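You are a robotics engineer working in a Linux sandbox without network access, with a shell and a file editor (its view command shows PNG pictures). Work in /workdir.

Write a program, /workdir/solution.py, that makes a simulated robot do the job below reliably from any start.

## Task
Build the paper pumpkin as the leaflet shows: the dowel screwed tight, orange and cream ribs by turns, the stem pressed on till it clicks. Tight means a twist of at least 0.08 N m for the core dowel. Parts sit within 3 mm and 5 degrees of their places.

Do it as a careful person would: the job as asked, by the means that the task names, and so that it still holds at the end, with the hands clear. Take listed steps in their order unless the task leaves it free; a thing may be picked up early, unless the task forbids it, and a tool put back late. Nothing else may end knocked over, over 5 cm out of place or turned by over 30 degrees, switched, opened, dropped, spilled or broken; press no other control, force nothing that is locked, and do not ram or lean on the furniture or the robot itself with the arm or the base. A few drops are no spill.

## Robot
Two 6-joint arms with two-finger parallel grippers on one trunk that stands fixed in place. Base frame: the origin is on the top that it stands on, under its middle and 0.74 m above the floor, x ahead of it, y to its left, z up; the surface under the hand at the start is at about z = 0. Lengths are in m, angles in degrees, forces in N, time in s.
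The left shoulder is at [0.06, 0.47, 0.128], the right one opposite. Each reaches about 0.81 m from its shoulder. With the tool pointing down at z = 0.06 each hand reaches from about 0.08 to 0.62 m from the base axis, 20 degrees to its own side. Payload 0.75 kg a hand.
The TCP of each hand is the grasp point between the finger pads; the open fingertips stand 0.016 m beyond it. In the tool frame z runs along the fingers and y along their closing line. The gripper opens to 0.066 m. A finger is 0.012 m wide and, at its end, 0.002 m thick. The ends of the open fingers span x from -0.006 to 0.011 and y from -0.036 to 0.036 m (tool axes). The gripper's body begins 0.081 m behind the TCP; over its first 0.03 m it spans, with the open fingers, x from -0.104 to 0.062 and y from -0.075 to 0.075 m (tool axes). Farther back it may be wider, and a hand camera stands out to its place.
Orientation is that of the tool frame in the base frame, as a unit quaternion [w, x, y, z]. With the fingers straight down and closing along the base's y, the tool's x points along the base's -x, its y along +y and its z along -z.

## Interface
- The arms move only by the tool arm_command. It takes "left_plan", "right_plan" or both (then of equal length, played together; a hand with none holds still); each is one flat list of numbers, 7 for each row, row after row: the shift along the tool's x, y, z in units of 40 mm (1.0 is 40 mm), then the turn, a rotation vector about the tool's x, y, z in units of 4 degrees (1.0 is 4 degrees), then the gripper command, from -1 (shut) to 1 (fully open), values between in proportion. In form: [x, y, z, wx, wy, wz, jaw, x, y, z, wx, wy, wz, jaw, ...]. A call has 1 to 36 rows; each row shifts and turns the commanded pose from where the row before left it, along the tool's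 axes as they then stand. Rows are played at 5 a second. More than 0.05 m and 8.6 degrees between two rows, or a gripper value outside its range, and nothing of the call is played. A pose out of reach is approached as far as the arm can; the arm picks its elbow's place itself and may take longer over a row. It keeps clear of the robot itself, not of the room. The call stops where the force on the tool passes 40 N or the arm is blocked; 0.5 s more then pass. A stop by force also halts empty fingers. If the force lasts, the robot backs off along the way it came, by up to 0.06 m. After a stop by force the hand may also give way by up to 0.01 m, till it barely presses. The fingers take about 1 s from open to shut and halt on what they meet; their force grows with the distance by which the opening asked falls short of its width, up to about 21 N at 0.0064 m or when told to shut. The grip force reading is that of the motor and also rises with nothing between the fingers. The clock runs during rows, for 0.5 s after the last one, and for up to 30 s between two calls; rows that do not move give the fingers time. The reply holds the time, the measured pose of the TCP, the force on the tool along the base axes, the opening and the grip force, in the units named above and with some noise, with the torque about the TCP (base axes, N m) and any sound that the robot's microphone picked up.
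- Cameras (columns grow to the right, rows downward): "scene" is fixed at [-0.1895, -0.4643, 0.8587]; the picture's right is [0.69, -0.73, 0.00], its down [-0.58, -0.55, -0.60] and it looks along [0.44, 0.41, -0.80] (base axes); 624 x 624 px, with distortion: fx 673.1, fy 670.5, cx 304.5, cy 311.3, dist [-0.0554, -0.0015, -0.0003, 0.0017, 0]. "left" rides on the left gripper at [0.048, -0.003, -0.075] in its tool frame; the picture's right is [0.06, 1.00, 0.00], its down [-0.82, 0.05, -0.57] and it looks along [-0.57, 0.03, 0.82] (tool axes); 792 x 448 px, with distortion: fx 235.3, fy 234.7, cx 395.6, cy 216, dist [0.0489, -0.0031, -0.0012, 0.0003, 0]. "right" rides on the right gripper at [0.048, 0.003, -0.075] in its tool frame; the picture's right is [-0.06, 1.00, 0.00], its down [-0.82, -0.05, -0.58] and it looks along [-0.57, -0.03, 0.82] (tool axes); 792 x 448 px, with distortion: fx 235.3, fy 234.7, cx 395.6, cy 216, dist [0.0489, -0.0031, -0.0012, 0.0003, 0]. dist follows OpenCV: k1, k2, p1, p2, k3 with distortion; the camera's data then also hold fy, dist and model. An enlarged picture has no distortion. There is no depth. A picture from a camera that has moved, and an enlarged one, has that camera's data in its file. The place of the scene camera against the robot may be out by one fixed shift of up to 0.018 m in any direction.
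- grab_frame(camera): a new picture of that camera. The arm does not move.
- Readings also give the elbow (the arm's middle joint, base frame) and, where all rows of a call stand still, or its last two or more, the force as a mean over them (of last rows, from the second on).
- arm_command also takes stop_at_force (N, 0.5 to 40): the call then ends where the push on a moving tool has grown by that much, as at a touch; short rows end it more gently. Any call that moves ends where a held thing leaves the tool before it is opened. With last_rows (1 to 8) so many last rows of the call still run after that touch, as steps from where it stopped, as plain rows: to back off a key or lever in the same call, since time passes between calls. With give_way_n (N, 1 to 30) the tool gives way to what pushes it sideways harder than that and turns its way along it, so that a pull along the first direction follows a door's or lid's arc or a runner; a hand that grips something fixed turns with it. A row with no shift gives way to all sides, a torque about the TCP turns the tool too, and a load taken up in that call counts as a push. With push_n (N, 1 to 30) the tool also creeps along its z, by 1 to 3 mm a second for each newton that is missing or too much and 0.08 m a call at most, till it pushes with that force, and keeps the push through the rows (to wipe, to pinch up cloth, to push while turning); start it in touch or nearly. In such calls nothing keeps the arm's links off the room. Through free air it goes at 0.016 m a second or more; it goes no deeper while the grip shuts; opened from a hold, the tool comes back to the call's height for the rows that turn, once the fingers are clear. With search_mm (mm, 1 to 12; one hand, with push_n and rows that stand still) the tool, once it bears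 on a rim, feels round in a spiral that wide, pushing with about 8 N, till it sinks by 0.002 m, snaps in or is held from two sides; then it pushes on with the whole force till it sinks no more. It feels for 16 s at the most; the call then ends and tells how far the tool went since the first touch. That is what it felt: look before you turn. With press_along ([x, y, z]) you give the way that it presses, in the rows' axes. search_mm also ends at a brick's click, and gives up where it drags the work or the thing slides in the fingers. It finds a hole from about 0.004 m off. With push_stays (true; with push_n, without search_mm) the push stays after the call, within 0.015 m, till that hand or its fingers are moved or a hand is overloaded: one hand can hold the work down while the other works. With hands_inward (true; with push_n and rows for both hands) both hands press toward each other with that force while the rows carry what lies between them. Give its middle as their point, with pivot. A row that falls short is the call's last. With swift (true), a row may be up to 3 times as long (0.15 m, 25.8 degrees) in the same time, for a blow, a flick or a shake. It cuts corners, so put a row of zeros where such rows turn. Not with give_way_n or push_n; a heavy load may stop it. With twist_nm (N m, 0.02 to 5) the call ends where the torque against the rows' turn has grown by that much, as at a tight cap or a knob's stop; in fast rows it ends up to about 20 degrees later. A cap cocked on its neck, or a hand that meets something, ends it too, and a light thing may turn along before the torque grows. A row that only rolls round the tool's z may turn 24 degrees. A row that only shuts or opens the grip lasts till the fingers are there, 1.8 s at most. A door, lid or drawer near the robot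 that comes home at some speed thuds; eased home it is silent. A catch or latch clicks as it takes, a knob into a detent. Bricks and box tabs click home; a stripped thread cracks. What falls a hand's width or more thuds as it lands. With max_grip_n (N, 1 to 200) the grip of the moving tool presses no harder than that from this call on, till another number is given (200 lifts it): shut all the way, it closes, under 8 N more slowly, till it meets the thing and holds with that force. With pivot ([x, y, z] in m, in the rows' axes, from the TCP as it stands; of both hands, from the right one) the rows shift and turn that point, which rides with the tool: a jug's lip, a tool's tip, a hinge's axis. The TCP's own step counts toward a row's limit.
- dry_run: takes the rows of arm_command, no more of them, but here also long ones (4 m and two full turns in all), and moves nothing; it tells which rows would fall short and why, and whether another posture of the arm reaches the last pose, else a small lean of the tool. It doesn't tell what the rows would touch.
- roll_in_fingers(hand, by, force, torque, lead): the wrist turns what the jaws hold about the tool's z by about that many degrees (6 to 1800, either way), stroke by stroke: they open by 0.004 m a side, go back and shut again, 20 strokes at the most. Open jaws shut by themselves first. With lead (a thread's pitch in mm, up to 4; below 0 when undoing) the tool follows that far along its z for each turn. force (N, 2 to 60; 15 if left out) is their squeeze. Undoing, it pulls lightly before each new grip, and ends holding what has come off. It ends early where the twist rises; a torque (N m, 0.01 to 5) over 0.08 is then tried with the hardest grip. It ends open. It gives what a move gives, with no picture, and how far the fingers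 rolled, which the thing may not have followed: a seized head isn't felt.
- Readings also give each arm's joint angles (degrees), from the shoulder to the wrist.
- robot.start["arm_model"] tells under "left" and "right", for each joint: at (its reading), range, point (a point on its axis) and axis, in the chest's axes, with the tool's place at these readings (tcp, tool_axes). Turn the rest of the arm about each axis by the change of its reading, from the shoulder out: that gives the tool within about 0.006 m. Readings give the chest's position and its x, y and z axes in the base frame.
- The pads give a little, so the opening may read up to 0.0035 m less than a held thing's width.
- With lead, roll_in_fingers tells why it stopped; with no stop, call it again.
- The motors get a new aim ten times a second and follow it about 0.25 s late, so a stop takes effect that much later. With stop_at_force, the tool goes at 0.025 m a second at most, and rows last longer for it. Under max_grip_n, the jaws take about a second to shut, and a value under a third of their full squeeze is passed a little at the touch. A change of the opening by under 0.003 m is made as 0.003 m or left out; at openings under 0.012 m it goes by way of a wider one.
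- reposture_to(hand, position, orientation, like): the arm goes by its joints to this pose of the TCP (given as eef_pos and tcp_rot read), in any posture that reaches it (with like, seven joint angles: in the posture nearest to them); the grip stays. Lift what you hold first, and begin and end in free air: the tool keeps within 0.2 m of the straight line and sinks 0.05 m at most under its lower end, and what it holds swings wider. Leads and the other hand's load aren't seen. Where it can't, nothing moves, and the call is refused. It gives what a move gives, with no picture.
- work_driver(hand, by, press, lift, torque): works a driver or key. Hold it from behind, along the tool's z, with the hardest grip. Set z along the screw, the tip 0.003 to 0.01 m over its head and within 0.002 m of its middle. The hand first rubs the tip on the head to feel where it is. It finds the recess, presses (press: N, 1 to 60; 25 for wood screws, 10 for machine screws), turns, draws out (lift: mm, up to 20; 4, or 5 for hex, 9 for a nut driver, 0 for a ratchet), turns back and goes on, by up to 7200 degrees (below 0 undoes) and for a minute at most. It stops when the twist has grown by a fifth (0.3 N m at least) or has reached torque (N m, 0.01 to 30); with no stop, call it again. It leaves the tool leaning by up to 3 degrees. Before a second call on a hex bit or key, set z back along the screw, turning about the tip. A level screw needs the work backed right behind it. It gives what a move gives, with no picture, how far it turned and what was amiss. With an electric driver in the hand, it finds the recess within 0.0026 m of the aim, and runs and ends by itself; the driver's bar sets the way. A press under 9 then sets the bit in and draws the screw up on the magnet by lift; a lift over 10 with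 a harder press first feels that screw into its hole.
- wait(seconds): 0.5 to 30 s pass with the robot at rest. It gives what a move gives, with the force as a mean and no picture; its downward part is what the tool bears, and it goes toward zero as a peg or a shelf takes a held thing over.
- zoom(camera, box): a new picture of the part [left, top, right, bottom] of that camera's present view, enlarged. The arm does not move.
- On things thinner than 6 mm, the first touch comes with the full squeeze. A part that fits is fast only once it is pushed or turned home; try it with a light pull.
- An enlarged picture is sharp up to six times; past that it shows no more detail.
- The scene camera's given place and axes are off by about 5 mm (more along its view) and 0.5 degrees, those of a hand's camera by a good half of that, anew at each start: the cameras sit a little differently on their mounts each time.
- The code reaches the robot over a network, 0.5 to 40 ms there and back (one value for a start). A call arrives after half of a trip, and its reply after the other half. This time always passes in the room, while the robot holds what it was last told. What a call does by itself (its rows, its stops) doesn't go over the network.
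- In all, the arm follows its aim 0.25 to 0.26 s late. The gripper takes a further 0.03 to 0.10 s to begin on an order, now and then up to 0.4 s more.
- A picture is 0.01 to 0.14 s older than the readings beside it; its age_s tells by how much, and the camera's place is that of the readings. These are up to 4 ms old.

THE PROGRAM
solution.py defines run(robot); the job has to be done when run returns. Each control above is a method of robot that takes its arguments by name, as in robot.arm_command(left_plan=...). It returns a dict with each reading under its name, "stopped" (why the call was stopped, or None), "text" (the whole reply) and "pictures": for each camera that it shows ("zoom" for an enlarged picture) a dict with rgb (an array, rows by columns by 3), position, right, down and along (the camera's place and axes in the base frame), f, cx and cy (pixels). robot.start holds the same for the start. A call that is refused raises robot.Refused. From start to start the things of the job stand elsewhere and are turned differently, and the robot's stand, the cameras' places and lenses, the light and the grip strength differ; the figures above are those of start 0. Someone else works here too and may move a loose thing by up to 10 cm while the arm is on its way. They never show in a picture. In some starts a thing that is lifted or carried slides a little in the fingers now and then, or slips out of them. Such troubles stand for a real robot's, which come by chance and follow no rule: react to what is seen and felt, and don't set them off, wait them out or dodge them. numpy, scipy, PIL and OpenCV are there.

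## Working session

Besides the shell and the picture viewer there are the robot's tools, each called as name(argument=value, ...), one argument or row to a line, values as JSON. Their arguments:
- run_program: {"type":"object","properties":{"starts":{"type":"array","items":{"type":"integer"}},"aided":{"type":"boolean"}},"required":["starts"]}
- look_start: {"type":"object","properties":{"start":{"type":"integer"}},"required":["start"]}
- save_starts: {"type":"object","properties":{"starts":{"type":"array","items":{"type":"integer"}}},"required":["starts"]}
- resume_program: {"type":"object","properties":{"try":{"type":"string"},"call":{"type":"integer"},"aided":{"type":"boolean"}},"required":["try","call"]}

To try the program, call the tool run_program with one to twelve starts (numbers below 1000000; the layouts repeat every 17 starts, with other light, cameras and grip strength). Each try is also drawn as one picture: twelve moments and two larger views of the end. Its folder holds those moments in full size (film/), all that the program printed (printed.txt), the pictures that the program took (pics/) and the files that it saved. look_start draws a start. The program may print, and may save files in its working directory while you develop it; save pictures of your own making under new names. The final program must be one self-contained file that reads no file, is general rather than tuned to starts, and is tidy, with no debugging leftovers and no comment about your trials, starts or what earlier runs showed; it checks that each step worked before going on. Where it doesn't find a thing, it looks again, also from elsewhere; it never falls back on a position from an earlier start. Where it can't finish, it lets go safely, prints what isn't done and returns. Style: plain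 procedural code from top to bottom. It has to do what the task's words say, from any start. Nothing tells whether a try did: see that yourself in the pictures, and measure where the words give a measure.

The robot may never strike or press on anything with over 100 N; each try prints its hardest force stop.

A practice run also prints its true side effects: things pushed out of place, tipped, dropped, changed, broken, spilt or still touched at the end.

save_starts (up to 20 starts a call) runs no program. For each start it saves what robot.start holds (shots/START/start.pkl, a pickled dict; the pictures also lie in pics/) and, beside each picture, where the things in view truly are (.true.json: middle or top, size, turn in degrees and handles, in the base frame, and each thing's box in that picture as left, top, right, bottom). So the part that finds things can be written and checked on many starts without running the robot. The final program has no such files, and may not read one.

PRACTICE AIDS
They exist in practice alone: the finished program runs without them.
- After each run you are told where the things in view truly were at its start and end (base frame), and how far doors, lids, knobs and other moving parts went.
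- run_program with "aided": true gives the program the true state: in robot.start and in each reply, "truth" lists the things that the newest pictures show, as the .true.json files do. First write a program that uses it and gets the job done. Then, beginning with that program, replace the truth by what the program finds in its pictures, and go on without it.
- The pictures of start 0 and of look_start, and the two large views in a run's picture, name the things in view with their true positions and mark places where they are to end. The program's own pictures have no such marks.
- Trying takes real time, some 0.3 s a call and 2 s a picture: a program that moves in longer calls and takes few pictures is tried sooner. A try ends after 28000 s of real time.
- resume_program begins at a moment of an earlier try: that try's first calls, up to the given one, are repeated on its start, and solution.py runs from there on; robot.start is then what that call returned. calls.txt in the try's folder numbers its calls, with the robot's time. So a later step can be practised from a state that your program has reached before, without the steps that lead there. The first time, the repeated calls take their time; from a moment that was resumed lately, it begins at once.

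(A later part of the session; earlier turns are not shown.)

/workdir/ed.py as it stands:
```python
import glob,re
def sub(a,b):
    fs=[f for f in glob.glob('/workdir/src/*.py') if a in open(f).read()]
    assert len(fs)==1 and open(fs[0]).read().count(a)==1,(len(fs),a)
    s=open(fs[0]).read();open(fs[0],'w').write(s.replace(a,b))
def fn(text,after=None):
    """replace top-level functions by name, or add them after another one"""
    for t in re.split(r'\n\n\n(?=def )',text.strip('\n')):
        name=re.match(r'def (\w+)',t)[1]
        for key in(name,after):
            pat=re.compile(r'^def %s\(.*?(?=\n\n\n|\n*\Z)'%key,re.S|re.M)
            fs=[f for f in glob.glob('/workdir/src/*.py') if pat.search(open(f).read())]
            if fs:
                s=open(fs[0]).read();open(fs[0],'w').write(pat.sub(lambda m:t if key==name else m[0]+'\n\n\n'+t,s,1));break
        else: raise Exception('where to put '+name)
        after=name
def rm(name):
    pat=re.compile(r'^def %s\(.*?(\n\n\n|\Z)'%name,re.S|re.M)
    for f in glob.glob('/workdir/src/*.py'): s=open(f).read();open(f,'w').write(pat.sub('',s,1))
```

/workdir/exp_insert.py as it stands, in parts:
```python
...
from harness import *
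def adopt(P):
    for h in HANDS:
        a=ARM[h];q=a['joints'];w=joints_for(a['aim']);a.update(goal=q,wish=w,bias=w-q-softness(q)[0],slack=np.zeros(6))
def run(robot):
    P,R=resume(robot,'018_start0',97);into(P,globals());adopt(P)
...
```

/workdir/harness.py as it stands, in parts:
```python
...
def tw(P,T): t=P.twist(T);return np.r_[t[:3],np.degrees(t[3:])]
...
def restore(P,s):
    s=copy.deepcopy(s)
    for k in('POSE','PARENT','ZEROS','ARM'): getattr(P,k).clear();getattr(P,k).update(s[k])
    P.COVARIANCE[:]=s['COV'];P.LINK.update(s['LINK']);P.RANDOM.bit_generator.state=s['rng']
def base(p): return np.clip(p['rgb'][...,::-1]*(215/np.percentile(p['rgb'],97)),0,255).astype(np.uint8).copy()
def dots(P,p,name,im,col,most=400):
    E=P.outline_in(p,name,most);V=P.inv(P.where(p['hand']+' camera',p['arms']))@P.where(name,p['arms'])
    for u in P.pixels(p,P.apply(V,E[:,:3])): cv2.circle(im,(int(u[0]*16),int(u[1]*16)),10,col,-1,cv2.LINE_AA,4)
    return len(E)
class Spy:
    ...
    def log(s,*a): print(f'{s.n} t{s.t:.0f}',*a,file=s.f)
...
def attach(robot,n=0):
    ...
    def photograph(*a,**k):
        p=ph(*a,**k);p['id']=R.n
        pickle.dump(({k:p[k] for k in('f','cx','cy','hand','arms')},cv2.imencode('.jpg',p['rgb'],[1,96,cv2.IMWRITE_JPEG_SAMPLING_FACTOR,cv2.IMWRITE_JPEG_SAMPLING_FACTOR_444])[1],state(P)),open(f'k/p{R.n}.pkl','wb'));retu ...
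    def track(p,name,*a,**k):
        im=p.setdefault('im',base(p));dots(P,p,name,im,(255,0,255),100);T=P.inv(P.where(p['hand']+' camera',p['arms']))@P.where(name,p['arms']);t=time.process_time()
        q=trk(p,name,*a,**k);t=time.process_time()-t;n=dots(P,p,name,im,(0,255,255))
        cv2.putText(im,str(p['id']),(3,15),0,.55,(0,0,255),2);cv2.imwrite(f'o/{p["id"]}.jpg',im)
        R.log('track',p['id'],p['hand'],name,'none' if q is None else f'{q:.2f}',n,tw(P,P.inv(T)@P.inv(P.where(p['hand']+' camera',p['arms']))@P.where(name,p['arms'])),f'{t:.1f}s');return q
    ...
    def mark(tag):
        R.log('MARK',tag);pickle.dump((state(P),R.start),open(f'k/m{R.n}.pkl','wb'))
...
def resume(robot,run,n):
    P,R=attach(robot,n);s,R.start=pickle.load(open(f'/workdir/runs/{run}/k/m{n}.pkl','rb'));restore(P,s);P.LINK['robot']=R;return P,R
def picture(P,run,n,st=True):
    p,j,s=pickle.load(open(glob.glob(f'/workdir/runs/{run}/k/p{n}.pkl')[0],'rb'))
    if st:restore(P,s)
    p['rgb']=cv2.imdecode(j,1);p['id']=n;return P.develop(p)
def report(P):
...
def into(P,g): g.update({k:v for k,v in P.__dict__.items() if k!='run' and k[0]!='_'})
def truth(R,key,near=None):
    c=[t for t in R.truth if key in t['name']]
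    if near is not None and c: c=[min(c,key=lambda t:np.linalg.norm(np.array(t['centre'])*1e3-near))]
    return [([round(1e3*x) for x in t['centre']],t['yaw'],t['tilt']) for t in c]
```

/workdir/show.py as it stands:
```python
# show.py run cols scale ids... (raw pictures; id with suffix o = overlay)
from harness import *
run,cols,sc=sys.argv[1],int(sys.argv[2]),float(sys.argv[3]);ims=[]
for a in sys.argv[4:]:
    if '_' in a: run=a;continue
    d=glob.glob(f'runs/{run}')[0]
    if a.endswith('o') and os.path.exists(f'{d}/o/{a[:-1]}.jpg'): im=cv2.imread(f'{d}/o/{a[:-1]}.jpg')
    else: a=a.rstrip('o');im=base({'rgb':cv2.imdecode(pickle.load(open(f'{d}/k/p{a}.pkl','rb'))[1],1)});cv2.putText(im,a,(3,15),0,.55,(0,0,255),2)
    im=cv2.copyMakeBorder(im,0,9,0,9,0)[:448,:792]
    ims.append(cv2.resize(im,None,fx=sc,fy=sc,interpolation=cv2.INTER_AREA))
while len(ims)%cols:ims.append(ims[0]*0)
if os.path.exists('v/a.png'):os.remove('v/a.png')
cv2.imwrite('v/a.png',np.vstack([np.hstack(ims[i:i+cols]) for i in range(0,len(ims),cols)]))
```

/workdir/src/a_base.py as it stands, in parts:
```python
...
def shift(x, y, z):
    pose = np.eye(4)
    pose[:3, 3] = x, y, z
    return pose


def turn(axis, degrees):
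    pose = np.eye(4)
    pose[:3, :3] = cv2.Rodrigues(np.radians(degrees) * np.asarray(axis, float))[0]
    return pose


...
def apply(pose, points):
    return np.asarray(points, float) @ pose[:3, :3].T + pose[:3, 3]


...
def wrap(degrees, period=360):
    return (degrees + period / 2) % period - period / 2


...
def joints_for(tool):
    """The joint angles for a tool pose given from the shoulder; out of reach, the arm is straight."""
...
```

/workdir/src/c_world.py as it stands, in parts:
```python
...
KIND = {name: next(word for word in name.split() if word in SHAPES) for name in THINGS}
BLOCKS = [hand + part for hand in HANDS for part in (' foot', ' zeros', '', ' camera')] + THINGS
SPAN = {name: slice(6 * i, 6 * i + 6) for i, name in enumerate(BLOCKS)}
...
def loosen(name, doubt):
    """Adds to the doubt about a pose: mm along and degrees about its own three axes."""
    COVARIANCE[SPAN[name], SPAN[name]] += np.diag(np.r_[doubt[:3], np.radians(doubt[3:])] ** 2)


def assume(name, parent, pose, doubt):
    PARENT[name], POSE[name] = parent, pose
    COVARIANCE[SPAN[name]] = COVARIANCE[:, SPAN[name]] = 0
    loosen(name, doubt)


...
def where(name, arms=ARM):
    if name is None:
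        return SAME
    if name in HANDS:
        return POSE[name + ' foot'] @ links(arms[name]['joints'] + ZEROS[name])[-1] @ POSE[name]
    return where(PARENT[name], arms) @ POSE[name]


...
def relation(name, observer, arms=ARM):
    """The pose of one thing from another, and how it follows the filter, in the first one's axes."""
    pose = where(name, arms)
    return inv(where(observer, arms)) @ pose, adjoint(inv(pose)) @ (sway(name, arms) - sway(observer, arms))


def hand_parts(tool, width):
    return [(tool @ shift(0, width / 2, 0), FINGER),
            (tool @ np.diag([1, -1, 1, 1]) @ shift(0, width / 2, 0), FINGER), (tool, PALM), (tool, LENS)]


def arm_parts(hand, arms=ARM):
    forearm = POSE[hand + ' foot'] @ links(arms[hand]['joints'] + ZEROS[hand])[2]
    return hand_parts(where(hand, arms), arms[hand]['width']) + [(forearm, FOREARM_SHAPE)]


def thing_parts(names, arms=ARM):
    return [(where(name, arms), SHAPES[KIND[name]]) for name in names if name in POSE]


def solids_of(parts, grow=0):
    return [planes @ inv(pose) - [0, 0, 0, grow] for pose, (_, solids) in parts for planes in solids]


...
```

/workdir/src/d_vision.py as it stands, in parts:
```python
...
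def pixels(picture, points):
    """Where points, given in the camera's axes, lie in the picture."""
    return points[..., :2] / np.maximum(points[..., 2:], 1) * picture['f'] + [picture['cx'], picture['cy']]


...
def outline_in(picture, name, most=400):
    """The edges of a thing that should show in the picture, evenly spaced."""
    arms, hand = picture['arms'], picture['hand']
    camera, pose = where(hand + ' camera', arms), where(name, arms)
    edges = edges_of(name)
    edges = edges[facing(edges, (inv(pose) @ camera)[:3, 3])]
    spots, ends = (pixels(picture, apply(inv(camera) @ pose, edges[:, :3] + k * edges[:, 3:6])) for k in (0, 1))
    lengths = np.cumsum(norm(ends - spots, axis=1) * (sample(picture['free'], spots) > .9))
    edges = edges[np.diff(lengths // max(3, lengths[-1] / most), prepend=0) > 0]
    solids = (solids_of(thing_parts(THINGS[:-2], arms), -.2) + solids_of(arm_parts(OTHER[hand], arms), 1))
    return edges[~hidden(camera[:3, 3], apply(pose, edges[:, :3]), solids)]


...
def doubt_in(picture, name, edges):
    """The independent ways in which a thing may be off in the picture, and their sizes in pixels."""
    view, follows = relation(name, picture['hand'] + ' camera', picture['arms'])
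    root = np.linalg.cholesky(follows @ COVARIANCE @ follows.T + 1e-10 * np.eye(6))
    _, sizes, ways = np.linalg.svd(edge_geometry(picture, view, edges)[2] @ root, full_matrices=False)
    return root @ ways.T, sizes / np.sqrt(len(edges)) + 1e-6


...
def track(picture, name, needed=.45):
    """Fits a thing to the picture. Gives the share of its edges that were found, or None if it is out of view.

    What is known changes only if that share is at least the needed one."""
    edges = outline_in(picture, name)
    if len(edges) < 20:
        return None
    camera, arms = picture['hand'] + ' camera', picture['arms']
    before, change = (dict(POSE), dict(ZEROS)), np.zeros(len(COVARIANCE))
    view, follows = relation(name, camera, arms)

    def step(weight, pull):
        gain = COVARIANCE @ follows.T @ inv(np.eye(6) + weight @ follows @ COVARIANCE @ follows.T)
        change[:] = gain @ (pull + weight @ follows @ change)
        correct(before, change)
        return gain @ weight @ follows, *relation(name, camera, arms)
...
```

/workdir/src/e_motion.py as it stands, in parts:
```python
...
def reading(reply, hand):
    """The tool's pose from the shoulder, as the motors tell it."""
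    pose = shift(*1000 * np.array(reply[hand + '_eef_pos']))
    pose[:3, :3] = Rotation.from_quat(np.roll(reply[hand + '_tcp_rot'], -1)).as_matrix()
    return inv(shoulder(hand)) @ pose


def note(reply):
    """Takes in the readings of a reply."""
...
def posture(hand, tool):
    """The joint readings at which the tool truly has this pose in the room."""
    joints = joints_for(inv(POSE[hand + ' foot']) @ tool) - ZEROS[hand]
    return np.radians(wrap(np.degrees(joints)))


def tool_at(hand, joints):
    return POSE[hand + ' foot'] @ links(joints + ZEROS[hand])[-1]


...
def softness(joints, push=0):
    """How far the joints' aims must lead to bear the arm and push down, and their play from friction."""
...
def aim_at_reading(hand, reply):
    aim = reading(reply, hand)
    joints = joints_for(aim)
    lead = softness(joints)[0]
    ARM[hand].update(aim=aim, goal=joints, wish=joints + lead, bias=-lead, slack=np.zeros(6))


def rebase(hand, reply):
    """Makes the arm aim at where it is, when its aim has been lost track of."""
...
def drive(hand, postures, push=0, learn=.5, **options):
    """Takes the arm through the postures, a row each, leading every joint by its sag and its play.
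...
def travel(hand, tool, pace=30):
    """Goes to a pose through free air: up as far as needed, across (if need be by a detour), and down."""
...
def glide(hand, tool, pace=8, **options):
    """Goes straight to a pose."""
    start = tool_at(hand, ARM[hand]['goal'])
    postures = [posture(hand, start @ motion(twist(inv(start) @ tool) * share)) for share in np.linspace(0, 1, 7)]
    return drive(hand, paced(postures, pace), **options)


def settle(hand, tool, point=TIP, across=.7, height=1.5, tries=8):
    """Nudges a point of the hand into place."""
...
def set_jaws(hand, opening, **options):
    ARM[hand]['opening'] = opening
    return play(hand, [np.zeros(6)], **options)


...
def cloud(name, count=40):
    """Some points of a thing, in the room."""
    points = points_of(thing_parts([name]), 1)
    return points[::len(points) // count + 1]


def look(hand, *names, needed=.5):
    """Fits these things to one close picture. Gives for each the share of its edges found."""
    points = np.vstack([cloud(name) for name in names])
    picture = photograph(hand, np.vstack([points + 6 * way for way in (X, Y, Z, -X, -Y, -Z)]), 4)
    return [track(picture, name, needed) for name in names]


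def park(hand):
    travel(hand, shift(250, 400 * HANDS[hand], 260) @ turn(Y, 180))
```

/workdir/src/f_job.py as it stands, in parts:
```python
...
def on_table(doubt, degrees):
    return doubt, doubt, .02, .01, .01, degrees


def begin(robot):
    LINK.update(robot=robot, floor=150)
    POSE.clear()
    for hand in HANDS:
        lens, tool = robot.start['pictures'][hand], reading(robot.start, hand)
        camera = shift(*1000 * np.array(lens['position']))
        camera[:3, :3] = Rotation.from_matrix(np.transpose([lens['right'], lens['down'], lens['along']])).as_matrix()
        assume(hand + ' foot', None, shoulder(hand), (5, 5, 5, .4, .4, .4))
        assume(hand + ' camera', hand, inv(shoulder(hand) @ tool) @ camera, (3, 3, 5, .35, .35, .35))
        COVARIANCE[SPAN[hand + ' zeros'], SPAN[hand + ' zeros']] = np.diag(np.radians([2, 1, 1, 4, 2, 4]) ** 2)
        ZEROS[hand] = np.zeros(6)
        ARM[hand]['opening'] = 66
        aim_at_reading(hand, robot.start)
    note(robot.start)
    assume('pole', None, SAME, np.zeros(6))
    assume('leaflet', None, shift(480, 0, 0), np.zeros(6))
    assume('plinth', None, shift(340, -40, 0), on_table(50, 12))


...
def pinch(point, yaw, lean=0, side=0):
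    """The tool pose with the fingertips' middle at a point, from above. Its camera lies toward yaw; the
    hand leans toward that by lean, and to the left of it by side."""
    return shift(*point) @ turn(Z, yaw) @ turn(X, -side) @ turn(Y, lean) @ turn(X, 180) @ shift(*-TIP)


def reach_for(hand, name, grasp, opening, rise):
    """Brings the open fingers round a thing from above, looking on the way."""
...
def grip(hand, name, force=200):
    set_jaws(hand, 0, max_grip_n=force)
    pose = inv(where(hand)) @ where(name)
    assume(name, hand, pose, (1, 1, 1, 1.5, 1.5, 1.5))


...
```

```bash
cd /workdir
python - <<'E'
from ed import *
sub("for part in (' foot', ' zeros', '', ' camera')] + THINGS","for part in (' foot', ' zeros', '', ' camera')] + THINGS + ['scene camera']")
fn('''
def lens_pose(lens):
    pose = shift(*1000 * np.array(lens['position']))
    pose[:3, :3] = Rotation.from_matrix(np.transpose([lens['right'], lens['down'], lens['along']])).as_matrix()
    return pose


def photograph(eye, points=None, margin=12):
    """A picture of a hand's or the scene's camera, enlarged so that it just holds the given points of the room."""
    lens = LINK['robot'].start['pictures'][eye]
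    size = np.array(lens['rgb'].shape[1::-1])
    low, high = np.zeros(2), size
    if points is not None:
        spots = pixels(lens, apply(inv(where(eye + ' camera')), points))
        spread = np.clip((spots - size / 2) / lens['f'], -2, 2)
        spots += spread * lens['f'] * lens['dist'][0] * (spread ** 2).sum(1, keepdims=True)
        low, high = np.clip(spots.min(0) - margin, 0, size), np.clip(spots.max(0) + margin, 0, size)
    half = size / 2 * max(((high - low) / size).max(), 1 / 6)
    middle = np.clip((low + high) / 2, half, size - half)
    reply = LINK['robot'].zoom(camera=eye, box=[int(value) for value in (*middle - half, *middle + half)])
    return develop(dict(reply['pictures']['zoom'], eye=eye, arms={side: dict(ARM[side]) for side in HANDS}))


def develop(picture):
    """Adds the picture's slopes of brightness and colour, and what the fingers leave free of it."""
    smooth = cv2.GaussianBlur(np.float32(picture['rgb']), (0, 0), .8)
    tones = cv2.transform(smooth, np.float32([[.33, .33, .33], [1, -1, 0], [.5, .5, -1]]))
    light = cv2.GaussianBlur(tones[..., 0], (0, 0), 5)[..., None] + 40
    picture['slopes'] = [cv2.Scharr(tones, -1, *way, scale=1 / 32) / light for way in ((1, 0), (0, 1))]
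    picture['camera'] = camera = picture['eye'] + ' camera'
    picture['free'] = free = np.zeros(light.shape[:2], np.float32)
    free[3:-3, 3:-3] = 1
    if picture['eye'] in HANDS:
        for pose, (edges, _) in hand_parts(inv(POSE[camera]), picture['arms'][picture['eye']]['width'])[:2]:
            for part in (edges[:, 2] > -40, edges[:, 2] < -39):
                cv2.fillConvexPoly(free, cv2.convexHull(np.int32(pixels(picture, apply(pose, edges[part, :3])))), 0)
        doubt = np.sqrt(COVARIANCE[SPAN[camera], SPAN[camera]][:2, :2].trace())
        picture['free'] = cv2.erode(free, np.ones((int(picture['f'] * (.6 + doubt) / 45) + 3,) * 2))
    return picture
''','sample')
sub("""    arms, hand = picture['arms'], picture['hand']
    camera, pose = where(hand + ' camera', arms), where(name, arms)""","""    arms = picture['arms']
    camera, pose = where(picture['camera'], arms), where(name, arms)""")
sub("""    solids = (solids_of(thing_parts(THINGS[:-2], arms), -.2) + solids_of(arm_parts(OTHER[hand], arms), 1))
""","""    solids = solids_of(thing_parts(THINGS[:-2], arms), -.2)
    solids += solids_of([part for hand in HANDS if hand != picture['eye'] for part in arm_parts(hand, arms)], 1)
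""")
sub("relation(name, picture['hand'] + ' camera', picture['arms'])","relation(name, picture['camera'], picture['arms'])")
sub("camera, arms = picture['hand'] + ' camera', picture['arms']","camera, arms = picture['camera'], picture['arms']")
sub("""        lens, tool = robot.start['pictures'][hand], reading(robot.start, hand)
        camera = shift(*1000 * np.array(lens['position']))
        camera[:3, :3] = Rotation.from_matrix(np.transpose([lens['right'], lens['down'], lens['along']])).as_matrix()
""","""        camera, tool = lens_pose(robot.start['pictures'][hand]), reading(robot.start, hand)
""")
sub("    assume('pole', None","    assume('scene camera', None, lens_pose(robot.start['pictures']['scene']), (11, 11, 15, .5, .5, .5))\n    assume('pole', None")
s=open('harness.py').read()
s=s.replace("p['hand']+' camera'","p['camera']").replace("p['hand']","p['eye']").replace("'hand','arms'","'eye','arms'")
s=s.replace("P.COVARIANCE[:]=s['COV']","n=len(s['COV']);P.COVARIANCE[:]=0;P.COVARIANCE[:n,:n]=s['COV']").replace("p['id']=n;return","p['id']=n;p.setdefault('eye',p.get('hand'));return")
s+='''def adopt(P):
    for h in P.HANDS:
        a=P.ARM[h];q=a['joints'];w=P.joints_for(a['aim']);a.update(goal=q,wish=q+P.softness(q)[0],bias=w-q-P.softness(q)[0],slack=np.zeros(6))
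'''
open('harness.py','w').write(s)
E
cat > solution.py <<'E'
import sys;sys.path.insert(0,'/workdir')
from harness import *
def run(robot):
    P,R=resume(robot,'018_start0',69);into(P,globals());adopt(P);np.set_printoptions(precision=1)
    assume('scene camera', None, lens_pose(R.start['pictures']['scene']), (11, 11, 15, .5, .5, .5))
    park('right')
    for n in('plinth','left rack','plinth'): P.track(P.photograph('scene',cloud(n),25),n)
    h='left';n='dowel';W=where(n);G=inv(W)@pinch(apply(W,[0,0,84]),200)@shift(TIP[0],0,0)
    reach_for(h,n,G,36,50);log('miss',tw(inv(where(n)@G)@where(h)));grip(h,n);log('width',ARM[h]['width']);T=where(h)
    glide(h,shift(0,0,40)@T,4,learn=0);loosen(n,(2,.3,3,1,3,0));look(h,n);log(tw(POSE[n]@G),truth(R,'dowel'))
    goal=lambda z,yaw:where('plinth')@shift(0,0,20+z)@turn(Z,yaw)@inv(POSE[n])
    yaw=min(range(0,360,10),key=lambda y:abs(np.degrees(posture(h,goal(0,y))[5])+150))
    travel(h,goal(32,yaw));loosen(n,(2,.3,3,1,3,0));look(h,'plinth',n);log(tw(POSE[n]@G));look('scene','plinth',n);log(tw(POSE[n]@G),yaw,np.degrees(ARM[h]['joints']));mark('dowel above')
    err=lambda:(inv(where('plinth'))@where(n))[:3,3]-[0,0,20]
    for z in(23,18): glide(h,goal(z,yaw),5);log(err())
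    for z in(12,8,4,0):
        glide(h,goal(z,yaw),3,learn=0);log(z,err(),ARM[h]['force'])
        if err()[2]>z+4:break
    z=err()[2];glide(h,goal(z,yaw),learn=0,push=5);log(err(),ARM[h]['force']);loosen(n,(1,.3,1,1,1,0));look('scene','plinth',n);log(err(),truth(R,'dowel'),truth(R,'plinth'));mark('dowel on')
    for i in range(1,11):
        r=glide(h,goal(z,yaw-30*i),learn=0,push=5);log(i,err(),ARM[h]['force'],r['left_ft_torque'])
    loosen(n,(1,.3,1,1,1,0));loosen('plinth',on_table(2,8));look('scene','plinth',n);log(err(),truth(R,'dowel'),truth(R,'plinth'));mark('turned')
    log([t for t in R.truth if 'dowel' in t['name']])
E
```

```text
(no output)
```

resume_program(
  try="018_start0",
  call=69,
  aided=true,
)

```text
start 0: the program ran to its end; ended at 175 s after 36 calls; force stops 0; side effects: pumpkin core is still touched; picture: runs/028_start0/film.png
truly, at the start (base frame, m): pumpkin plinth middle [0.384, -0.026, 0.016], turned -70.0 degrees; orange pumpkin rib middle [0.274, 0.162, 0.062], turned -89.0 degrees; cream pumpkin rib middle [0.317, -0.248, 0.062], turned -90.0 degrees; orange pumpkin rib middle [0.317, 0.163, 0.062], turned -89.0 degrees; cream pumpkin rib middle [0.36, -0.248, 0.062], turned -90.0 degrees; orange pumpkin rib middle [0.36, 0.164, 0.062], turned -89.0 degrees; cream pumpkin rib middle [0.403, -0.248, 0.062], turned -90.0 degrees; orange pumpkin rib middle [0.403, 0.165, 0.062], turned -89.0 degrees; cream pumpkin rib middle [0.446, -0.248, 0.062], turned -90.0 degrees; orange pumpkin rib middle [0.446, 0.166, 0.062], turned -89.0 degrees; cream pumpkin rib middle [0.489, -0.249, 0.062], turned -90.0 degrees; pumpkin crown middle [0.229, 0.055, 0.004], turned -142.0 degrees; pumpkin leaf middle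 [0.216, -0.343, 0.002], turned -9.0 degrees; pumpkin leaf middle [0.402, -0.353, 0.022], turned -90.0 degrees; core dowel middle [0.402, 0.277, 0.07], turned 91.0 degrees; pumpkin stem middle [0.495, -0.436, 0.01], turned 177.0 degrees
truly, at the end (base frame, m): pumpkin plinth middle [0.237, -0.005, 0.016], turned -75.0 degrees; orange pumpkin rib middle [0.274, 0.162, 0.062], turned -89.0 degrees; cream pumpkin rib middle [0.317, -0.248, 0.062], turned -90.0 degrees; orange pumpkin rib middle [0.317, 0.163, 0.062], turned -89.0 degrees; cream pumpkin rib middle [0.36, -0.248, 0.062], turned -90.0 degrees; orange pumpkin rib middle [0.36, 0.164, 0.062], turned -89.0 degrees; cream pumpkin rib middle [0.403, -0.248, 0.062], turned -90.0 degrees; orange pumpkin rib middle [0.403, 0.165, 0.062], turned -89.0 degrees; cream pumpkin rib middle [0.446, -0.248, 0.062], turned -90.0 degrees; orange pumpkin rib middle [0.446, 0.166, 0.062], turned -89.0 degrees; cream pumpkin rib middle [0.489, -0.249, 0.062], turned -90.0 degrees; pumpkin crown middle [0.207, 0.075, 0.004], turned 179.0 degrees; pumpkin leaf middle [0.216, -0.343, 0.002], turned -9.0 degrees; pumpkin leaf middle [0.402, -0.353, 0.022], turned -90.0 degrees; core dowel middle [0.237, -0.005, 0.089], turned -142.0 degrees; pumpkin stem middle [0.495, -0.436, 0.01], turned 177.0 degrees
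```

```bash
cd /workdir && cat runs/028_start*/log.txt | cut -c1-390 | sed 's/  */ /g;s/np.float64//g'
```

```text
71 t130 track 71 scene plinth 0.95 399 [14.1 8.9 2.5 0.1 -0. 0.6] 0.3s
72 t130 track 72 scene left rack 0.94 329 [-0.2 -0.7 1.3 -0. 0.2 0.1] 0.0s
73 t130 track 73 scene plinth 0.95 399 [ 0.1 0.1 -0.2 -0. 0. 0. ] 0.0s
75 t133 track 75 left dowel 0.90 216 [-0.3 -0.4 0.1 -0.2 -0.2 0. ] 0.1s
76 t133 track 76 left dowel 0.83 217 [ 0. -0.1 0.1 -0. -0. 0. ] 0.0s
79 t136 track 79 left dowel 0.88 216 [-0.3 0.1 0.1 0. 0.1 0. ] 0.1s
81 t139 miss [ 0.4 -0.1 -0.7 0.2 -0.1 0.2]
82 t140 width 16.6
84 t143 track 84 left dowel 0.92 172 [ 0.2 1.4 0.9 1. -0.1 0.5] 0.2s
84 t143 [-0.4 0.3 -2.1 0.5 -1. -0.6] [([401, 278, 105], 91.0, 0)]
86 t148 track 86 left plinth 0.91 339 [ 0. 0.9 0.8 -0. 0. -0. ] 0.0s
86 t148 track 86 left dowel 0.91 153 [0.1 0.2 0.1 0.1 0. 0.1] 0.1s
86 t148 [-0.2 0.4 -2.4 0.5 -1.1 -0.7]
87 t148 track 87 scene plinth 0.96 378 [ 0.1 0.1 -0.1 -0. 0. -0. ] 0.0s
87 t148 track 87 scene dowel 0.88 156 [-0. -0. -0.7 0. -0. -0.4] 0.0s
87 t148 [-0.3 0.4 -2.2 0.5 -1. -0.3] 340 [ -71.2 32.4 59.3 3.7 88. -155.7]
87 t148 MARK dowel above
88 t150 [ 1.4 -0.5 26.9]
89 t151 [ 1.5 -0.6 18.1]
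90 t153 12 [ 0.5 0. 13.4] [ 3.8 -10.4 2.2]
91 t154 8 [-0.1 -0.7 10.4] [ 3. -8.8 2.3]
92 t155 4 [ 0.5 -1.4 8.6] [ 0.3 -4. 2.1]
93 t156 [-0.4 1.4 4.7] [-4.2 11.7 -2.5]
94 t156 track 94 scene plinth 0.39 364 [ 0. 0. 0. 0. -0. -0.] 0.0s
94 t156 track 94 scene dowel 0.93 168 [ 0. -0.6 -1.3 -0.4 -0.1 1. ] 0.1s
94 t156 [-0.6 0.9 3.3] [([238, -6, 89], 159.0, 0)] [([238, -6, 16], -74.0, 0)]
94 t156 MARK dowel on
95 t159 1 [-0.4 2.2 3.3] [-4.6 14.3 -2.2] [-0.22, -0.07, 0.04]
96 t160 2 [0.2 2.4 3.2] [-2.9 8.2 -1.2] [-0.38, -0.12, 0.07]
97 t162 3 [-0.7 3.2 3. ] [-3.2 12.7 -2.5] [-0.47, -0.09, 0.01]
98 t164 4 [-0.1 3. 3. ] [-1.9 6. 2.6] [0.01, -0.11, 0.08]
99 t166 5 [-0.2 3.3 2.6] [ 3. -6.7 9. ] [0.21, 0.14, 0.08]
100 t167 6 [-0. 2.8 2.4] [ 3.8 -10.4 5.6] [0.24, 0.27, 0.08]
101 t169 7 [-0.3 2.6 2.3] [ 4.1 -14.5 3.3] [0.28, -0.02, 0.05]
102 t171 8 [-1.3 2.1 2.5] [ 3. -8.1 -0.3] [0.08, -0.12, 0.05]
103 t173 9 [-1.8 2.7 2.2] [ 3.2 -13.2 4. ] [0.1, -0.03, 0.02]
104 t175 10 [-1.7 3.3 2.3] [ 1.8 -6.1 -1.5] [0.01, -0.16, 0.07]
105 t175 track 105 scene plinth 0.96 364 [-1.5 2.2 -0.1 -0. 0. -2.2] 0.1s
105 t175 track 105 scene dowel 0.93 142 [-0.9 -0.9 0.5 -0.6 -0.7 0.9] 0.0s
105 t175 [-0.2 -0.1 2.7] [([237, -5, 89], -142.0, 0)] [([237, -5, 16], -75.0, 0)]
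105 t175 MARK turned
105 t175 [{'name': 'core dowel', 'centre': [0.237, -0.005, 0.089], 'size': [0.018, 0.018, 0.132], 'yaw': -142.0, 'tilt': 0, 'foot_top_z': [0.023, 0.155]}]
```

```bash
cd /workdir && cat > solution.py <<'E'
import sys;sys.path.insert(0,'/workdir')
from harness import *
def run(robot):
    P,R=resume(robot,'028_start0',105);into(P,globals());np.set_printoptions(precision=1)
    h='left';n='dowel';z0=where(h)[2,3]
    def pose(a): return shift(*where('plinth')[:2,3],z0)@turn(Z,a)@turn(X,180)
    a0=min(range(0,360,5),key=lambda y:abs(np.degrees(posture(h,pose(y))[5])+160))
    def roll(deg,step,push=0,**k):
        q=ARM[h]['goal'];return drive(h,[q+np.radians([0,0,0,0,0,a]) for a in np.linspace(0,deg,int(abs(deg)/step)+1)[1:]],push,0,**k)
    def see():
        loosen(n,(1,.3,1,1,1,0));loosen('plinth',on_table(2,8));look('scene','plinth',n);log((inv(where('plinth'))@where(n))[:3,3]-[0,0,20],truth(R,'dowel'),truth(R,'plinth'))
    for s in range(5):
        set_jaws(h,28);roll(-300,8);settle(h,pose(a0),(0,0,0));set_jaws(h,0)
        for i in range(5):
            r=roll(60,7.5,6);log(s,i,ARM[h]['force'],r['left_ft_torque'],r['left_joint angles'][-1])
        see();mark('stroke')
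E
```

```text
(no output)
```

resume_program(
  try="028_start0",
  call=105,
  aided=true,
)

```text
start 0: the program crashed; ended at 315 s after 79 calls; force stops 0; side effects: pumpkin core is still touched; picture: runs/029_start0/film.png
truly, at the start (base frame, m): pumpkin plinth middle [0.384, -0.026, 0.016], turned -70.0 degrees; orange pumpkin rib middle [0.274, 0.162, 0.062], turned -89.0 degrees; cream pumpkin rib middle [0.317, -0.248, 0.062], turned -90.0 degrees; orange pumpkin rib middle [0.317, 0.163, 0.062], turned -89.0 degrees; cream pumpkin rib middle [0.36, -0.248, 0.062], turned -90.0 degrees; orange pumpkin rib middle [0.36, 0.164, 0.062], turned -89.0 degrees; cream pumpkin rib middle [0.403, -0.248, 0.062], turned -90.0 degrees; orange pumpkin rib middle [0.403, 0.165, 0.062], turned -89.0 degrees; cream pumpkin rib middle [0.446, -0.248, 0.062], turned -90.0 degrees; orange pumpkin rib middle [0.446, 0.166, 0.062], turned -89.0 degrees; cream pumpkin rib middle [0.489, -0.249, 0.062], turned -90.0 degrees; pumpkin crown middle [0.229, 0.055, 0.004], turned -142.0 degrees; pumpkin leaf middle [0.216, -0.343, 0.002], turned -9.0 degrees; pumpkin leaf middle [0.402, -0.353, 0.022], turned -90.0 degrees; core dowel middle [0.402, 0.277, 0.07], turned 91.0 degrees; pumpkin stem middle [0.495, -0.436, 0.01], turned 177.0 degrees
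truly, at the end (base frame, m): pumpkin plinth middle [0.219, 0.003, 0.021], turned 99.0 degrees; orange pumpkin rib middle [0.274, 0.162, 0.062], turned -89.0 degrees; cream pumpkin rib middle [0.317, -0.248, 0.062], turned -90.0 degrees; orange pumpkin rib middle [0.317, 0.163, 0.062], turned -89.0 degrees; cream pumpkin rib middle [0.36, -0.248, 0.062], turned -90.0 degrees; orange pumpkin rib middle [0.36, 0.164, 0.062], turned -89.0 degrees; cream pumpkin rib middle [0.403, -0.248, 0.062], turned -90.0 degrees; orange pumpkin rib middle [0.403, 0.165, 0.062], turned -89.0 degrees; cream pumpkin rib middle [0.446, -0.248, 0.062], turned -90.0 degrees; orange pumpkin rib middle [0.446, 0.166, 0.062], turned -89.0 degrees; cream pumpkin rib middle [0.489, -0.249, 0.062], turned -90.0 degrees; pumpkin crown middle [0.206, 0.087, 0.004], turned -175.0 degrees; pumpkin leaf middle [0.216, -0.343, 0.002], turned -9.0 degrees; pumpkin leaf middle [0.402, -0.353, 0.022], turned -90.0 degrees; core dowel middle [0.216, 0.007, 0.091], turned -29.0 degrees; pumpkin stem middle [0.495, -0.436, 0.01], turned 177.0 degrees
Traceback (most recent call last):
  File "solution.py", line 15, in run
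    r=roll(60,7.5,6);log(s,i,ARM[h]['force'],r['left_ft_torque'],r['left_joint angles'][-1])
  File "solution.py", line 9, in roll
    q=ARM[h]['goal'];return drive(h,[q+np.radians([0,0,0,0,0,a]) for a in np.linspace(0,deg,int(abs(deg)/step)+1)[1:]],push,0,**k)
                            ~~~~~^^^^^^^^^^^^^^^^^^^^^^^^^^^^^^^^^^^^^^^^^^^^^^^^^^^^^^^^^^^^^^^^^^^^^^^^^^^^^^^^^^^^^^^^^^^^^^^^^
  File "prog.py", line 643, in drive
    reply = play(hand, steps, **options)
  File "prog.py", line 618, in play
    raise Trouble(f'the {hand} arm {reply["stopped"]}')
P.Trouble: the left arm stopped in row 9 (left hand): the held thing left the tool; the commanded pose is now the measured one
```

```bash
cd /workdir && cat runs/029_start*/log.txt | cut -c1-390 | sed 's/  */ /g;s/np.float64//g'; sed -i 's/im=cv2.copyMakeBorder(im,0,9,0,9,0)\[:448,:792\]/im=cv2.resize(im,(448,448),interpolation=cv2.INTER_AREA) if im.shape[0]>500 else im;im=cv2.copyMakeBorder(im,0,9,0,400,0)[:448,:792]/' show.py; python show.py 028_start0 2 .8 86o 87o 94o 105o
```

```text
118 t195 0 0 [ 0.9 -2.6 13.5] [0.26, -0.02, 0.05] 97.9
119 t198 0 1 [-0.4 0.3 12.1] [0.05, 0.1, 0.07] 38.3
120 t200 0 2 [ 1.7 -2.6 13.5] [0.19, 0.07, 0.08] -21.8
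121 t202 0 3 [-1.2 1.2 11.6] [0.01, 0.11, 0.03] -81.7
122 t205 0 4 [-1.8 6.3 8.2] [-0.22, 0.06, 0.03] -141.8
123 t205 track 123 scene plinth 0.95 367 [-0.3 -0.3 -0. -0. 0. -0.5] 0.1s
123 t205 track 123 scene dowel 0.90 144 [-0.8 -1.5 0.8 -0.3 -0.5 0. ] 0.0s
123 t205 [-0.8 -0.8 3.2] [([236, -5, 88], -81.0, 0)] [([236, -5, 16], -76.0, 0)]
123 t205 MARK stroke
134 t224 1 0 [ 0.6 -2.3 9.2] [0.02, -0.04, 0.1] 97.9
135 t226 1 1 [ 1.5 -3.8 10.1] [0.05, 0.02, 0.03] 38.2
136 t228 1 2 [-0.6 5.9 3.7] [-0.29, -0.09, 0.0] -22.0
137 t230 1 3 [-0.5 3.8 4.4] [-0.11, -0.06, 0.03] -82.0
138 t233 1 4 [ 1.1 -6.7 7.1] [0.18, 0.02, 0.03] -141.9
139 t233 track 139 scene plinth 0.95 366 [-1. 1.5 -0. -0. -0. 0.2] 0.1s
139 t233 track 139 scene dowel 0.88 149 [-0.6 -0.4 1.1 -0.5 -0.8 0.1] 0.1s
139 t233 [-1.1 -1.2 3.1] [([235, -4, 87], -21.0, 0)] [([235, -4, 16], -75.0, 0)]
139 t233 MARK stroke
149 t251 2 0 [ 0.3 -0.4 10.3] [0.3, 0.05, 0.06] 98.2
150 t253 2 1 [-0.7 2.3 8.1] [0.18, -0.01, 0.03] 38.0
151 t255 2 2 [-1. 5.1 5.4] [-0.11, 0.01, 0.1] -21.3
152 t258 2 3 [-1.1 4. 4. ] [0.02, -0.05, 0.15] -81.5
153 t260 2 4 [-0.1 -1.3 4.4] [-0.1, -0.07, 0.16] -141.2
154 t260 track 154 scene plinth 0.96 366 [-1.7 0.4 0. -0. -0. -8.1] 0.1s
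154 t260 track 154 scene dowel 0.92 148 [ 0.2 -0. 2.2 0. -1.2 0. ] 0.1s
154 t260 [-1. -1.5 2.9] [([234, -3, 86], 148.0, 0)] [([234, -3, 16], -83.0, 0)]
154 t260 MARK stroke
162 t276 3 0 [-3.3 8.2 2.2] [-0.23, -0.13, 0.14] 98.7
163 t278 3 1 [0.1 0.8 4.7] [0.07, 0.1, 0.16] 39.1
164 t280 3 2 [-2.1 3.7 3.6] [0.02, -0.01, 0.14] -21.1
165 t283 3 3 [-0.2 0.4 6. ] [0.0, 0.02, 0.2] -80.7
166 t285 3 4 [ 0.8 -1.9 6.1] [0.18, -0.05, 0.23] -140.7
167 t285 track 167 scene plinth 0.94 363 [ 0.9 0.6 -0. -0. -0. -20.3] 0.1s
167 t285 track 167 scene dowel 0.91 152 [ 1. -5. 1. -0.5 -1.9 -0.1] 0.0s
167 t285 [-0.6 -1.8 3.3] [([235, -3, 86], -16.0, 0)] [([235, -3, 16], 112.0, 0)]
167 t285 MARK stroke
180 t306 4 0 [ 3.5 -4.1 13.5] [0.06, -0.03, 0.14] 98.4
181 t308 4 1 [ 3.1 -3.8 9.7] [0.04, -0.06, 0.19] 38.7
182 t310 4 2 [ 2.9 -1.3 7.8] [0.14, 0.11, 0.17] -20.8
183 t313 4 3 [2.7 0.7 6. ] [0.05, 0.1, 0.09] -81.5
184 t315 TEXT arm_command stopped in row 9 (left hand): the held thing left the tool; the commanded pose is now the measured one
```

View /workdir/v/a.png

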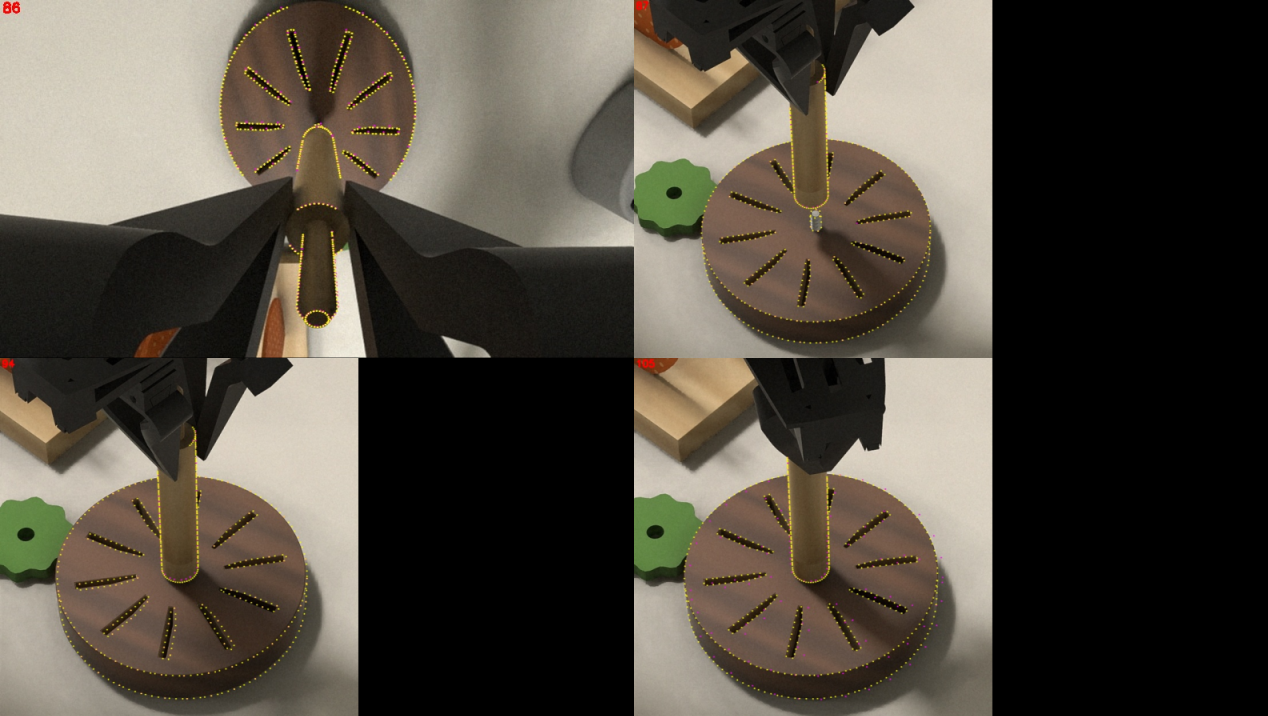

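```bash
cd /workdir
cat > solution.py <<'E'
import sys;sys.path.insert(0,'/workdir')
from harness import *
def run(robot):
    P,R=resume(robot,'028_start0',105);into(P,globals());np.set_printoptions(precision=2)
    h='left';n='dowel'
    def roll(deg,step,push=0,**k):
        q=ARM[h]['goal'];return drive(h,[q+np.radians([0,0,0,0,0,a]) for a in np.linspace(0,deg,int(abs(deg)/step+.01)+1)[1:]],push,0,**k)
    def see():
        loosen('plinth',on_table(2,8));look('scene','plinth',n);log(truth(R,'dowel'),truth(R,'plinth'))
    def pose(a,x=0): return shift(*where('plinth')[:2,3],20+72+16)@turn(Z,a)@turn(X,180)@shift(-x,0,0)
    a0=min(range(0,360,5),key=lambda y:abs(np.degrees(posture(h,pose(y))[5])))
    set_jaws(h,30);assume(n,'plinth',shift(0,0,21),(.1,.1,1,.1,.1,0));roll(-140,8);glide(h,pose(a0));settle(h,pose(a0),(0,0,0));see()
    r=note(R.roll_in_fingers(hand=h,by=1200,force=15,torque=.12,lead=1));aim_at_reading(h,r);log(r['left_joint angles'],r['left_gripper_width'],where(h)[2,3]);see()
    set_jaws(h,30);rebase(h,R.last)
    for sign,x,push in((1,4,8),(-1,4,8),(1,4,8),(1,4,12),(-1,4,12),(1,4,0),(-1,4,0)):
        glide(h,pose(a0,x));settle(h,pose(a0,x));set_jaws(h,0,max_grip_n=200);L=[]
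        for i in range(1,15):
            r=glide(h,pose(a0-sign*(i*.4 if i<8 else 3+(i-7)*2.5),x),push=push,learn=0);L.append(r['left_ft_torque'][2])
        log(sign,push,L,ARM[h]['force'],r['left_grip_force'],ARM[h]['width']);glide(h,tool_at(h,ARM[h]['goal']),learn=0);set_jaws(h,30);see()
E
```

```text
(no output)
```

resume_program(
  try="028_start0",
  call=105,
  aided=true,
)

```text
start 0: the program ran to its end; ended at 402 s after 196 calls; force stops 0; side effects: none; picture: runs/030_start0/film.png
truly, at the start (base frame, m): pumpkin plinth middle [0.384, -0.026, 0.016], turned -70.0 degrees; orange pumpkin rib middle [0.274, 0.162, 0.062], turned -89.0 degrees; cream pumpkin rib middle [0.317, -0.248, 0.062], turned -90.0 degrees; orange pumpkin rib middle [0.317, 0.163, 0.062], turned -89.0 degrees; cream pumpkin rib middle [0.36, -0.248, 0.062], turned -90.0 degrees; orange pumpkin rib middle [0.36, 0.164, 0.062], turned -89.0 degrees; cream pumpkin rib middle [0.403, -0.248, 0.062], turned -90.0 degrees; orange pumpkin rib middle [0.403, 0.165, 0.062], turned -89.0 degrees; cream pumpkin rib middle [0.446, -0.248, 0.062], turned -90.0 degrees; orange pumpkin rib middle [0.446, 0.166, 0.062], turned -89.0 degrees; cream pumpkin rib middle [0.489, -0.249, 0.062], turned -90.0 degrees; pumpkin crown middle [0.229, 0.055, 0.004], turned -142.0 degrees; pumpkin leaf middle [0.216, -0.343, 0.002], turned -9.0 degrees; pumpkin leaf middle [0.402, -0.353, 0.022], turned -90.0 degrees; core dowel middle [0.402, 0.277, 0.07], turned 91.0 degrees; pumpkin stem middle [0.495, -0.436, 0.01], turned 177.0 degrees
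truly, at the end (base frame, m): pumpkin plinth middle [0.231, -0.003, 0.016], turned -98.0 degrees; orange pumpkin rib middle [0.274, 0.162, 0.062], turned -89.0 degrees; cream pumpkin rib middle [0.317, -0.248, 0.062], turned -90.0 degrees; orange pumpkin rib middle [0.317, 0.163, 0.062], turned -89.0 degrees; cream pumpkin rib middle [0.36, -0.248, 0.062], turned -90.0 degrees; orange pumpkin rib middle [0.36, 0.164, 0.062], turned -89.0 degrees; cream pumpkin rib middle [0.403, -0.248, 0.062], turned -90.0 degrees; orange pumpkin rib middle [0.403, 0.165, 0.062], turned -89.0 degrees; cream pumpkin rib middle [0.446, -0.248, 0.062], turned -90.0 degrees; orange pumpkin rib middle [0.446, 0.166, 0.062], turned -89.0 degrees; cream pumpkin rib middle [0.489, -0.249, 0.062], turned -90.0 degrees; pumpkin crown middle [0.206, 0.08, 0.004], turned -180.0 degrees; pumpkin leaf middle [0.216, -0.343, 0.002], turned -9.0 degrees; pumpkin leaf middle [0.402, -0.353, 0.022], turned -90.0 degrees; core dowel middle [0.231, -0.003, 0.088], turned 13.0 degrees; pumpkin stem middle [0.495, -0.436, 0.01], turned 177.0 degrees
```

```bash
cd /workdir && cat runs/030_start*/log.txt | grep -v track | cut -c1-590 | sed 's/  */ /g;s/np.float64//g'
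```

```text
112 t184 [([236, -5, 88], -142.0, 0)] [([236, -5, 16], -75.0, 0)]
113 t213 TEXT roll_in_fingers fingers rolled: 183.0 / strokes: 5 / stopped: the arm has no room for the strokes
113 t213 [71.2, 33.0, 0.0, 65.5, -4.0, 81.5, -151.3] 0.0169 107.59285285155924
114 t213 [([236, -3, 88], 36.0, 0)] [([236, -3, 16], -85.0, 0)]
139 t242 1 8 [0.02, 0.03, 0.03, 0.01, 0.04, 0.02, 0.02, 0.04, 0.04, 0.03, 0.03, 0.06, 0.06, 0.05] [ 4.7 -10.8 5.6] 20.6 16.6
142 t244 [([234, -4, 88], 15.0, 0)] [([234, -4, 16], -86.0, 0)]
166 t269 -1 8 [-0.03, -0.02, -0.06, 0.02, -0.01, -0.04, -0.01, -0.08, -0.07, -0.04, -0.1, 0.0, -0.03, -0.01] [ 2.4 -6.6 16.6] 21.3 16.9
169 t271 [([234, -3, 88], 33.0, 0)] [([234, -3, 16], -86.0, 0)]
190 t293 1 8 [0.03, 0.09, 0.03, 0.06, 0.06, 0.06, 0.04, 0.02, 0.06, 0.04, 0.02, 0.04, 0.03, 0.04] [0. 3.9 5.9] 21.0 16.9
193 t295 [([234, -4, 88], 13.0, 0)] [([234, -4, 16], -86.0, 0)]
217 t320 1 12 [0.01, 0.02, 0.03, 0.03, 0.06, 0.07, 0.04, 0.07, 0.0, 0.03, 0.01, 0.09, 0.1, 0.08] [ 2. -1.9 15.6] 21.1 16.9
220 t322 [([231, -4, 88], -7.0, 0)] [([231, -4, 16], -86.0, 0)]
244 t347 -1 12 [-0.03, -0.05, -0.08, -0.04, 0.0, -0.02, -0.03, 0.04, -0.02, -0.04, -0.04, -0.05, -0.05, -0.06] [-0.6 -0.3 13.6] 20.4 16.9
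247 t349 [([232, -2, 88], 13.0, 0)] [([232, -2, 16], -86.0, 0)]
271 t373 1 0 [0.03, -0.02, 0.04, 0.05, 0.04, -0.01, 0.07, 0.1, 0.02, -0.03, 0.05, 0.04, 0.03, 0.07] [ 1.7 -4.8 -0.6] 20.8 16.9
274 t375 [([230, -2, 88], -8.0, 0)] [([230, -2, 16], -98.0, 0)]
298 t400 -1 0 [0.0, -0.05, 0.0, -0.05, -0.01, -0.06, -0.01, -0.04, -0.06, -0.05, -0.06, -0.07, -0.06, -0.07] [0. 2.4 3.7] 21.0 16.9
301 t402 [([231, -3, 88], 13.0, 0)] [([231, -3, 16], -98.0, 0)]
```

```bash
cd /workdir && cat > solution.py <<'E'
import sys;sys.path.insert(0,'/workdir')
from harness import *
def run(robot):
    P,R=resume(robot,'029_start0',154);into(P,globals());np.set_printoptions(precision=2)
    h='left';n='dowel'
    def roll(deg,step,push=0,**k):
        q=ARM[h]['goal'];return drive(h,[q+np.radians([0,0,0,0,0,a]) for a in np.linspace(0,deg,int(abs(deg)/step+.01)+1)[1:]],push,0,**k)
    def see():
        loosen('plinth',on_table(2,8));look('scene','plinth',n);log(truth(R,'dowel'),truth(R,'plinth'))
    def pose(a,x=0): return shift(*where('plinth')[:2,3],20+72+16)@turn(Z,a)@turn(X,180)@shift(-x,0,0)
    a0=min(range(0,360,5),key=lambda y:abs(np.degrees(posture(h,pose(y))[5])))
    set_jaws(h,30);assume(n,'plinth',shift(0,0,20),(.1,.1,1,.1,.1,0));roll(-140,8);glide(h,pose(a0));see()
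    for sign,x,push,N in((-1,4,10,4),(1,4,10,8),(-1,4,10,4),(1,4,16,8),(-1,4,16,4)):
        glide(h,pose(a0,x));settle(h,pose(a0,x),across=1);set_jaws(h,0,max_grip_n=200);L=[]
        for a in [.6,1.2,2]+[4*i for i in range(1,N+1)]:
            r=glide(h,pose(a0-sign*a,x),push=push,learn=0);t=[r['left_ft_torque'][2]]+[R.wait(seconds=.5)['left_ft_torque'][2] for _ in range(2)]
            R.zoom(camera='scene',box=[200,250,400,450]);L.append(f"{a}:{np.mean(t):.2f}/{wrap(truth(R,'dowel')[0][1]-truth(R,'plinth')[0][1]):.0f}")
        log(sign,push,*L,ARM[h]['force']);glide(h,tool_at(h,ARM[h]['goal']),learn=0);set_jaws(h,30);see()
E
```

```text
(no output)
```

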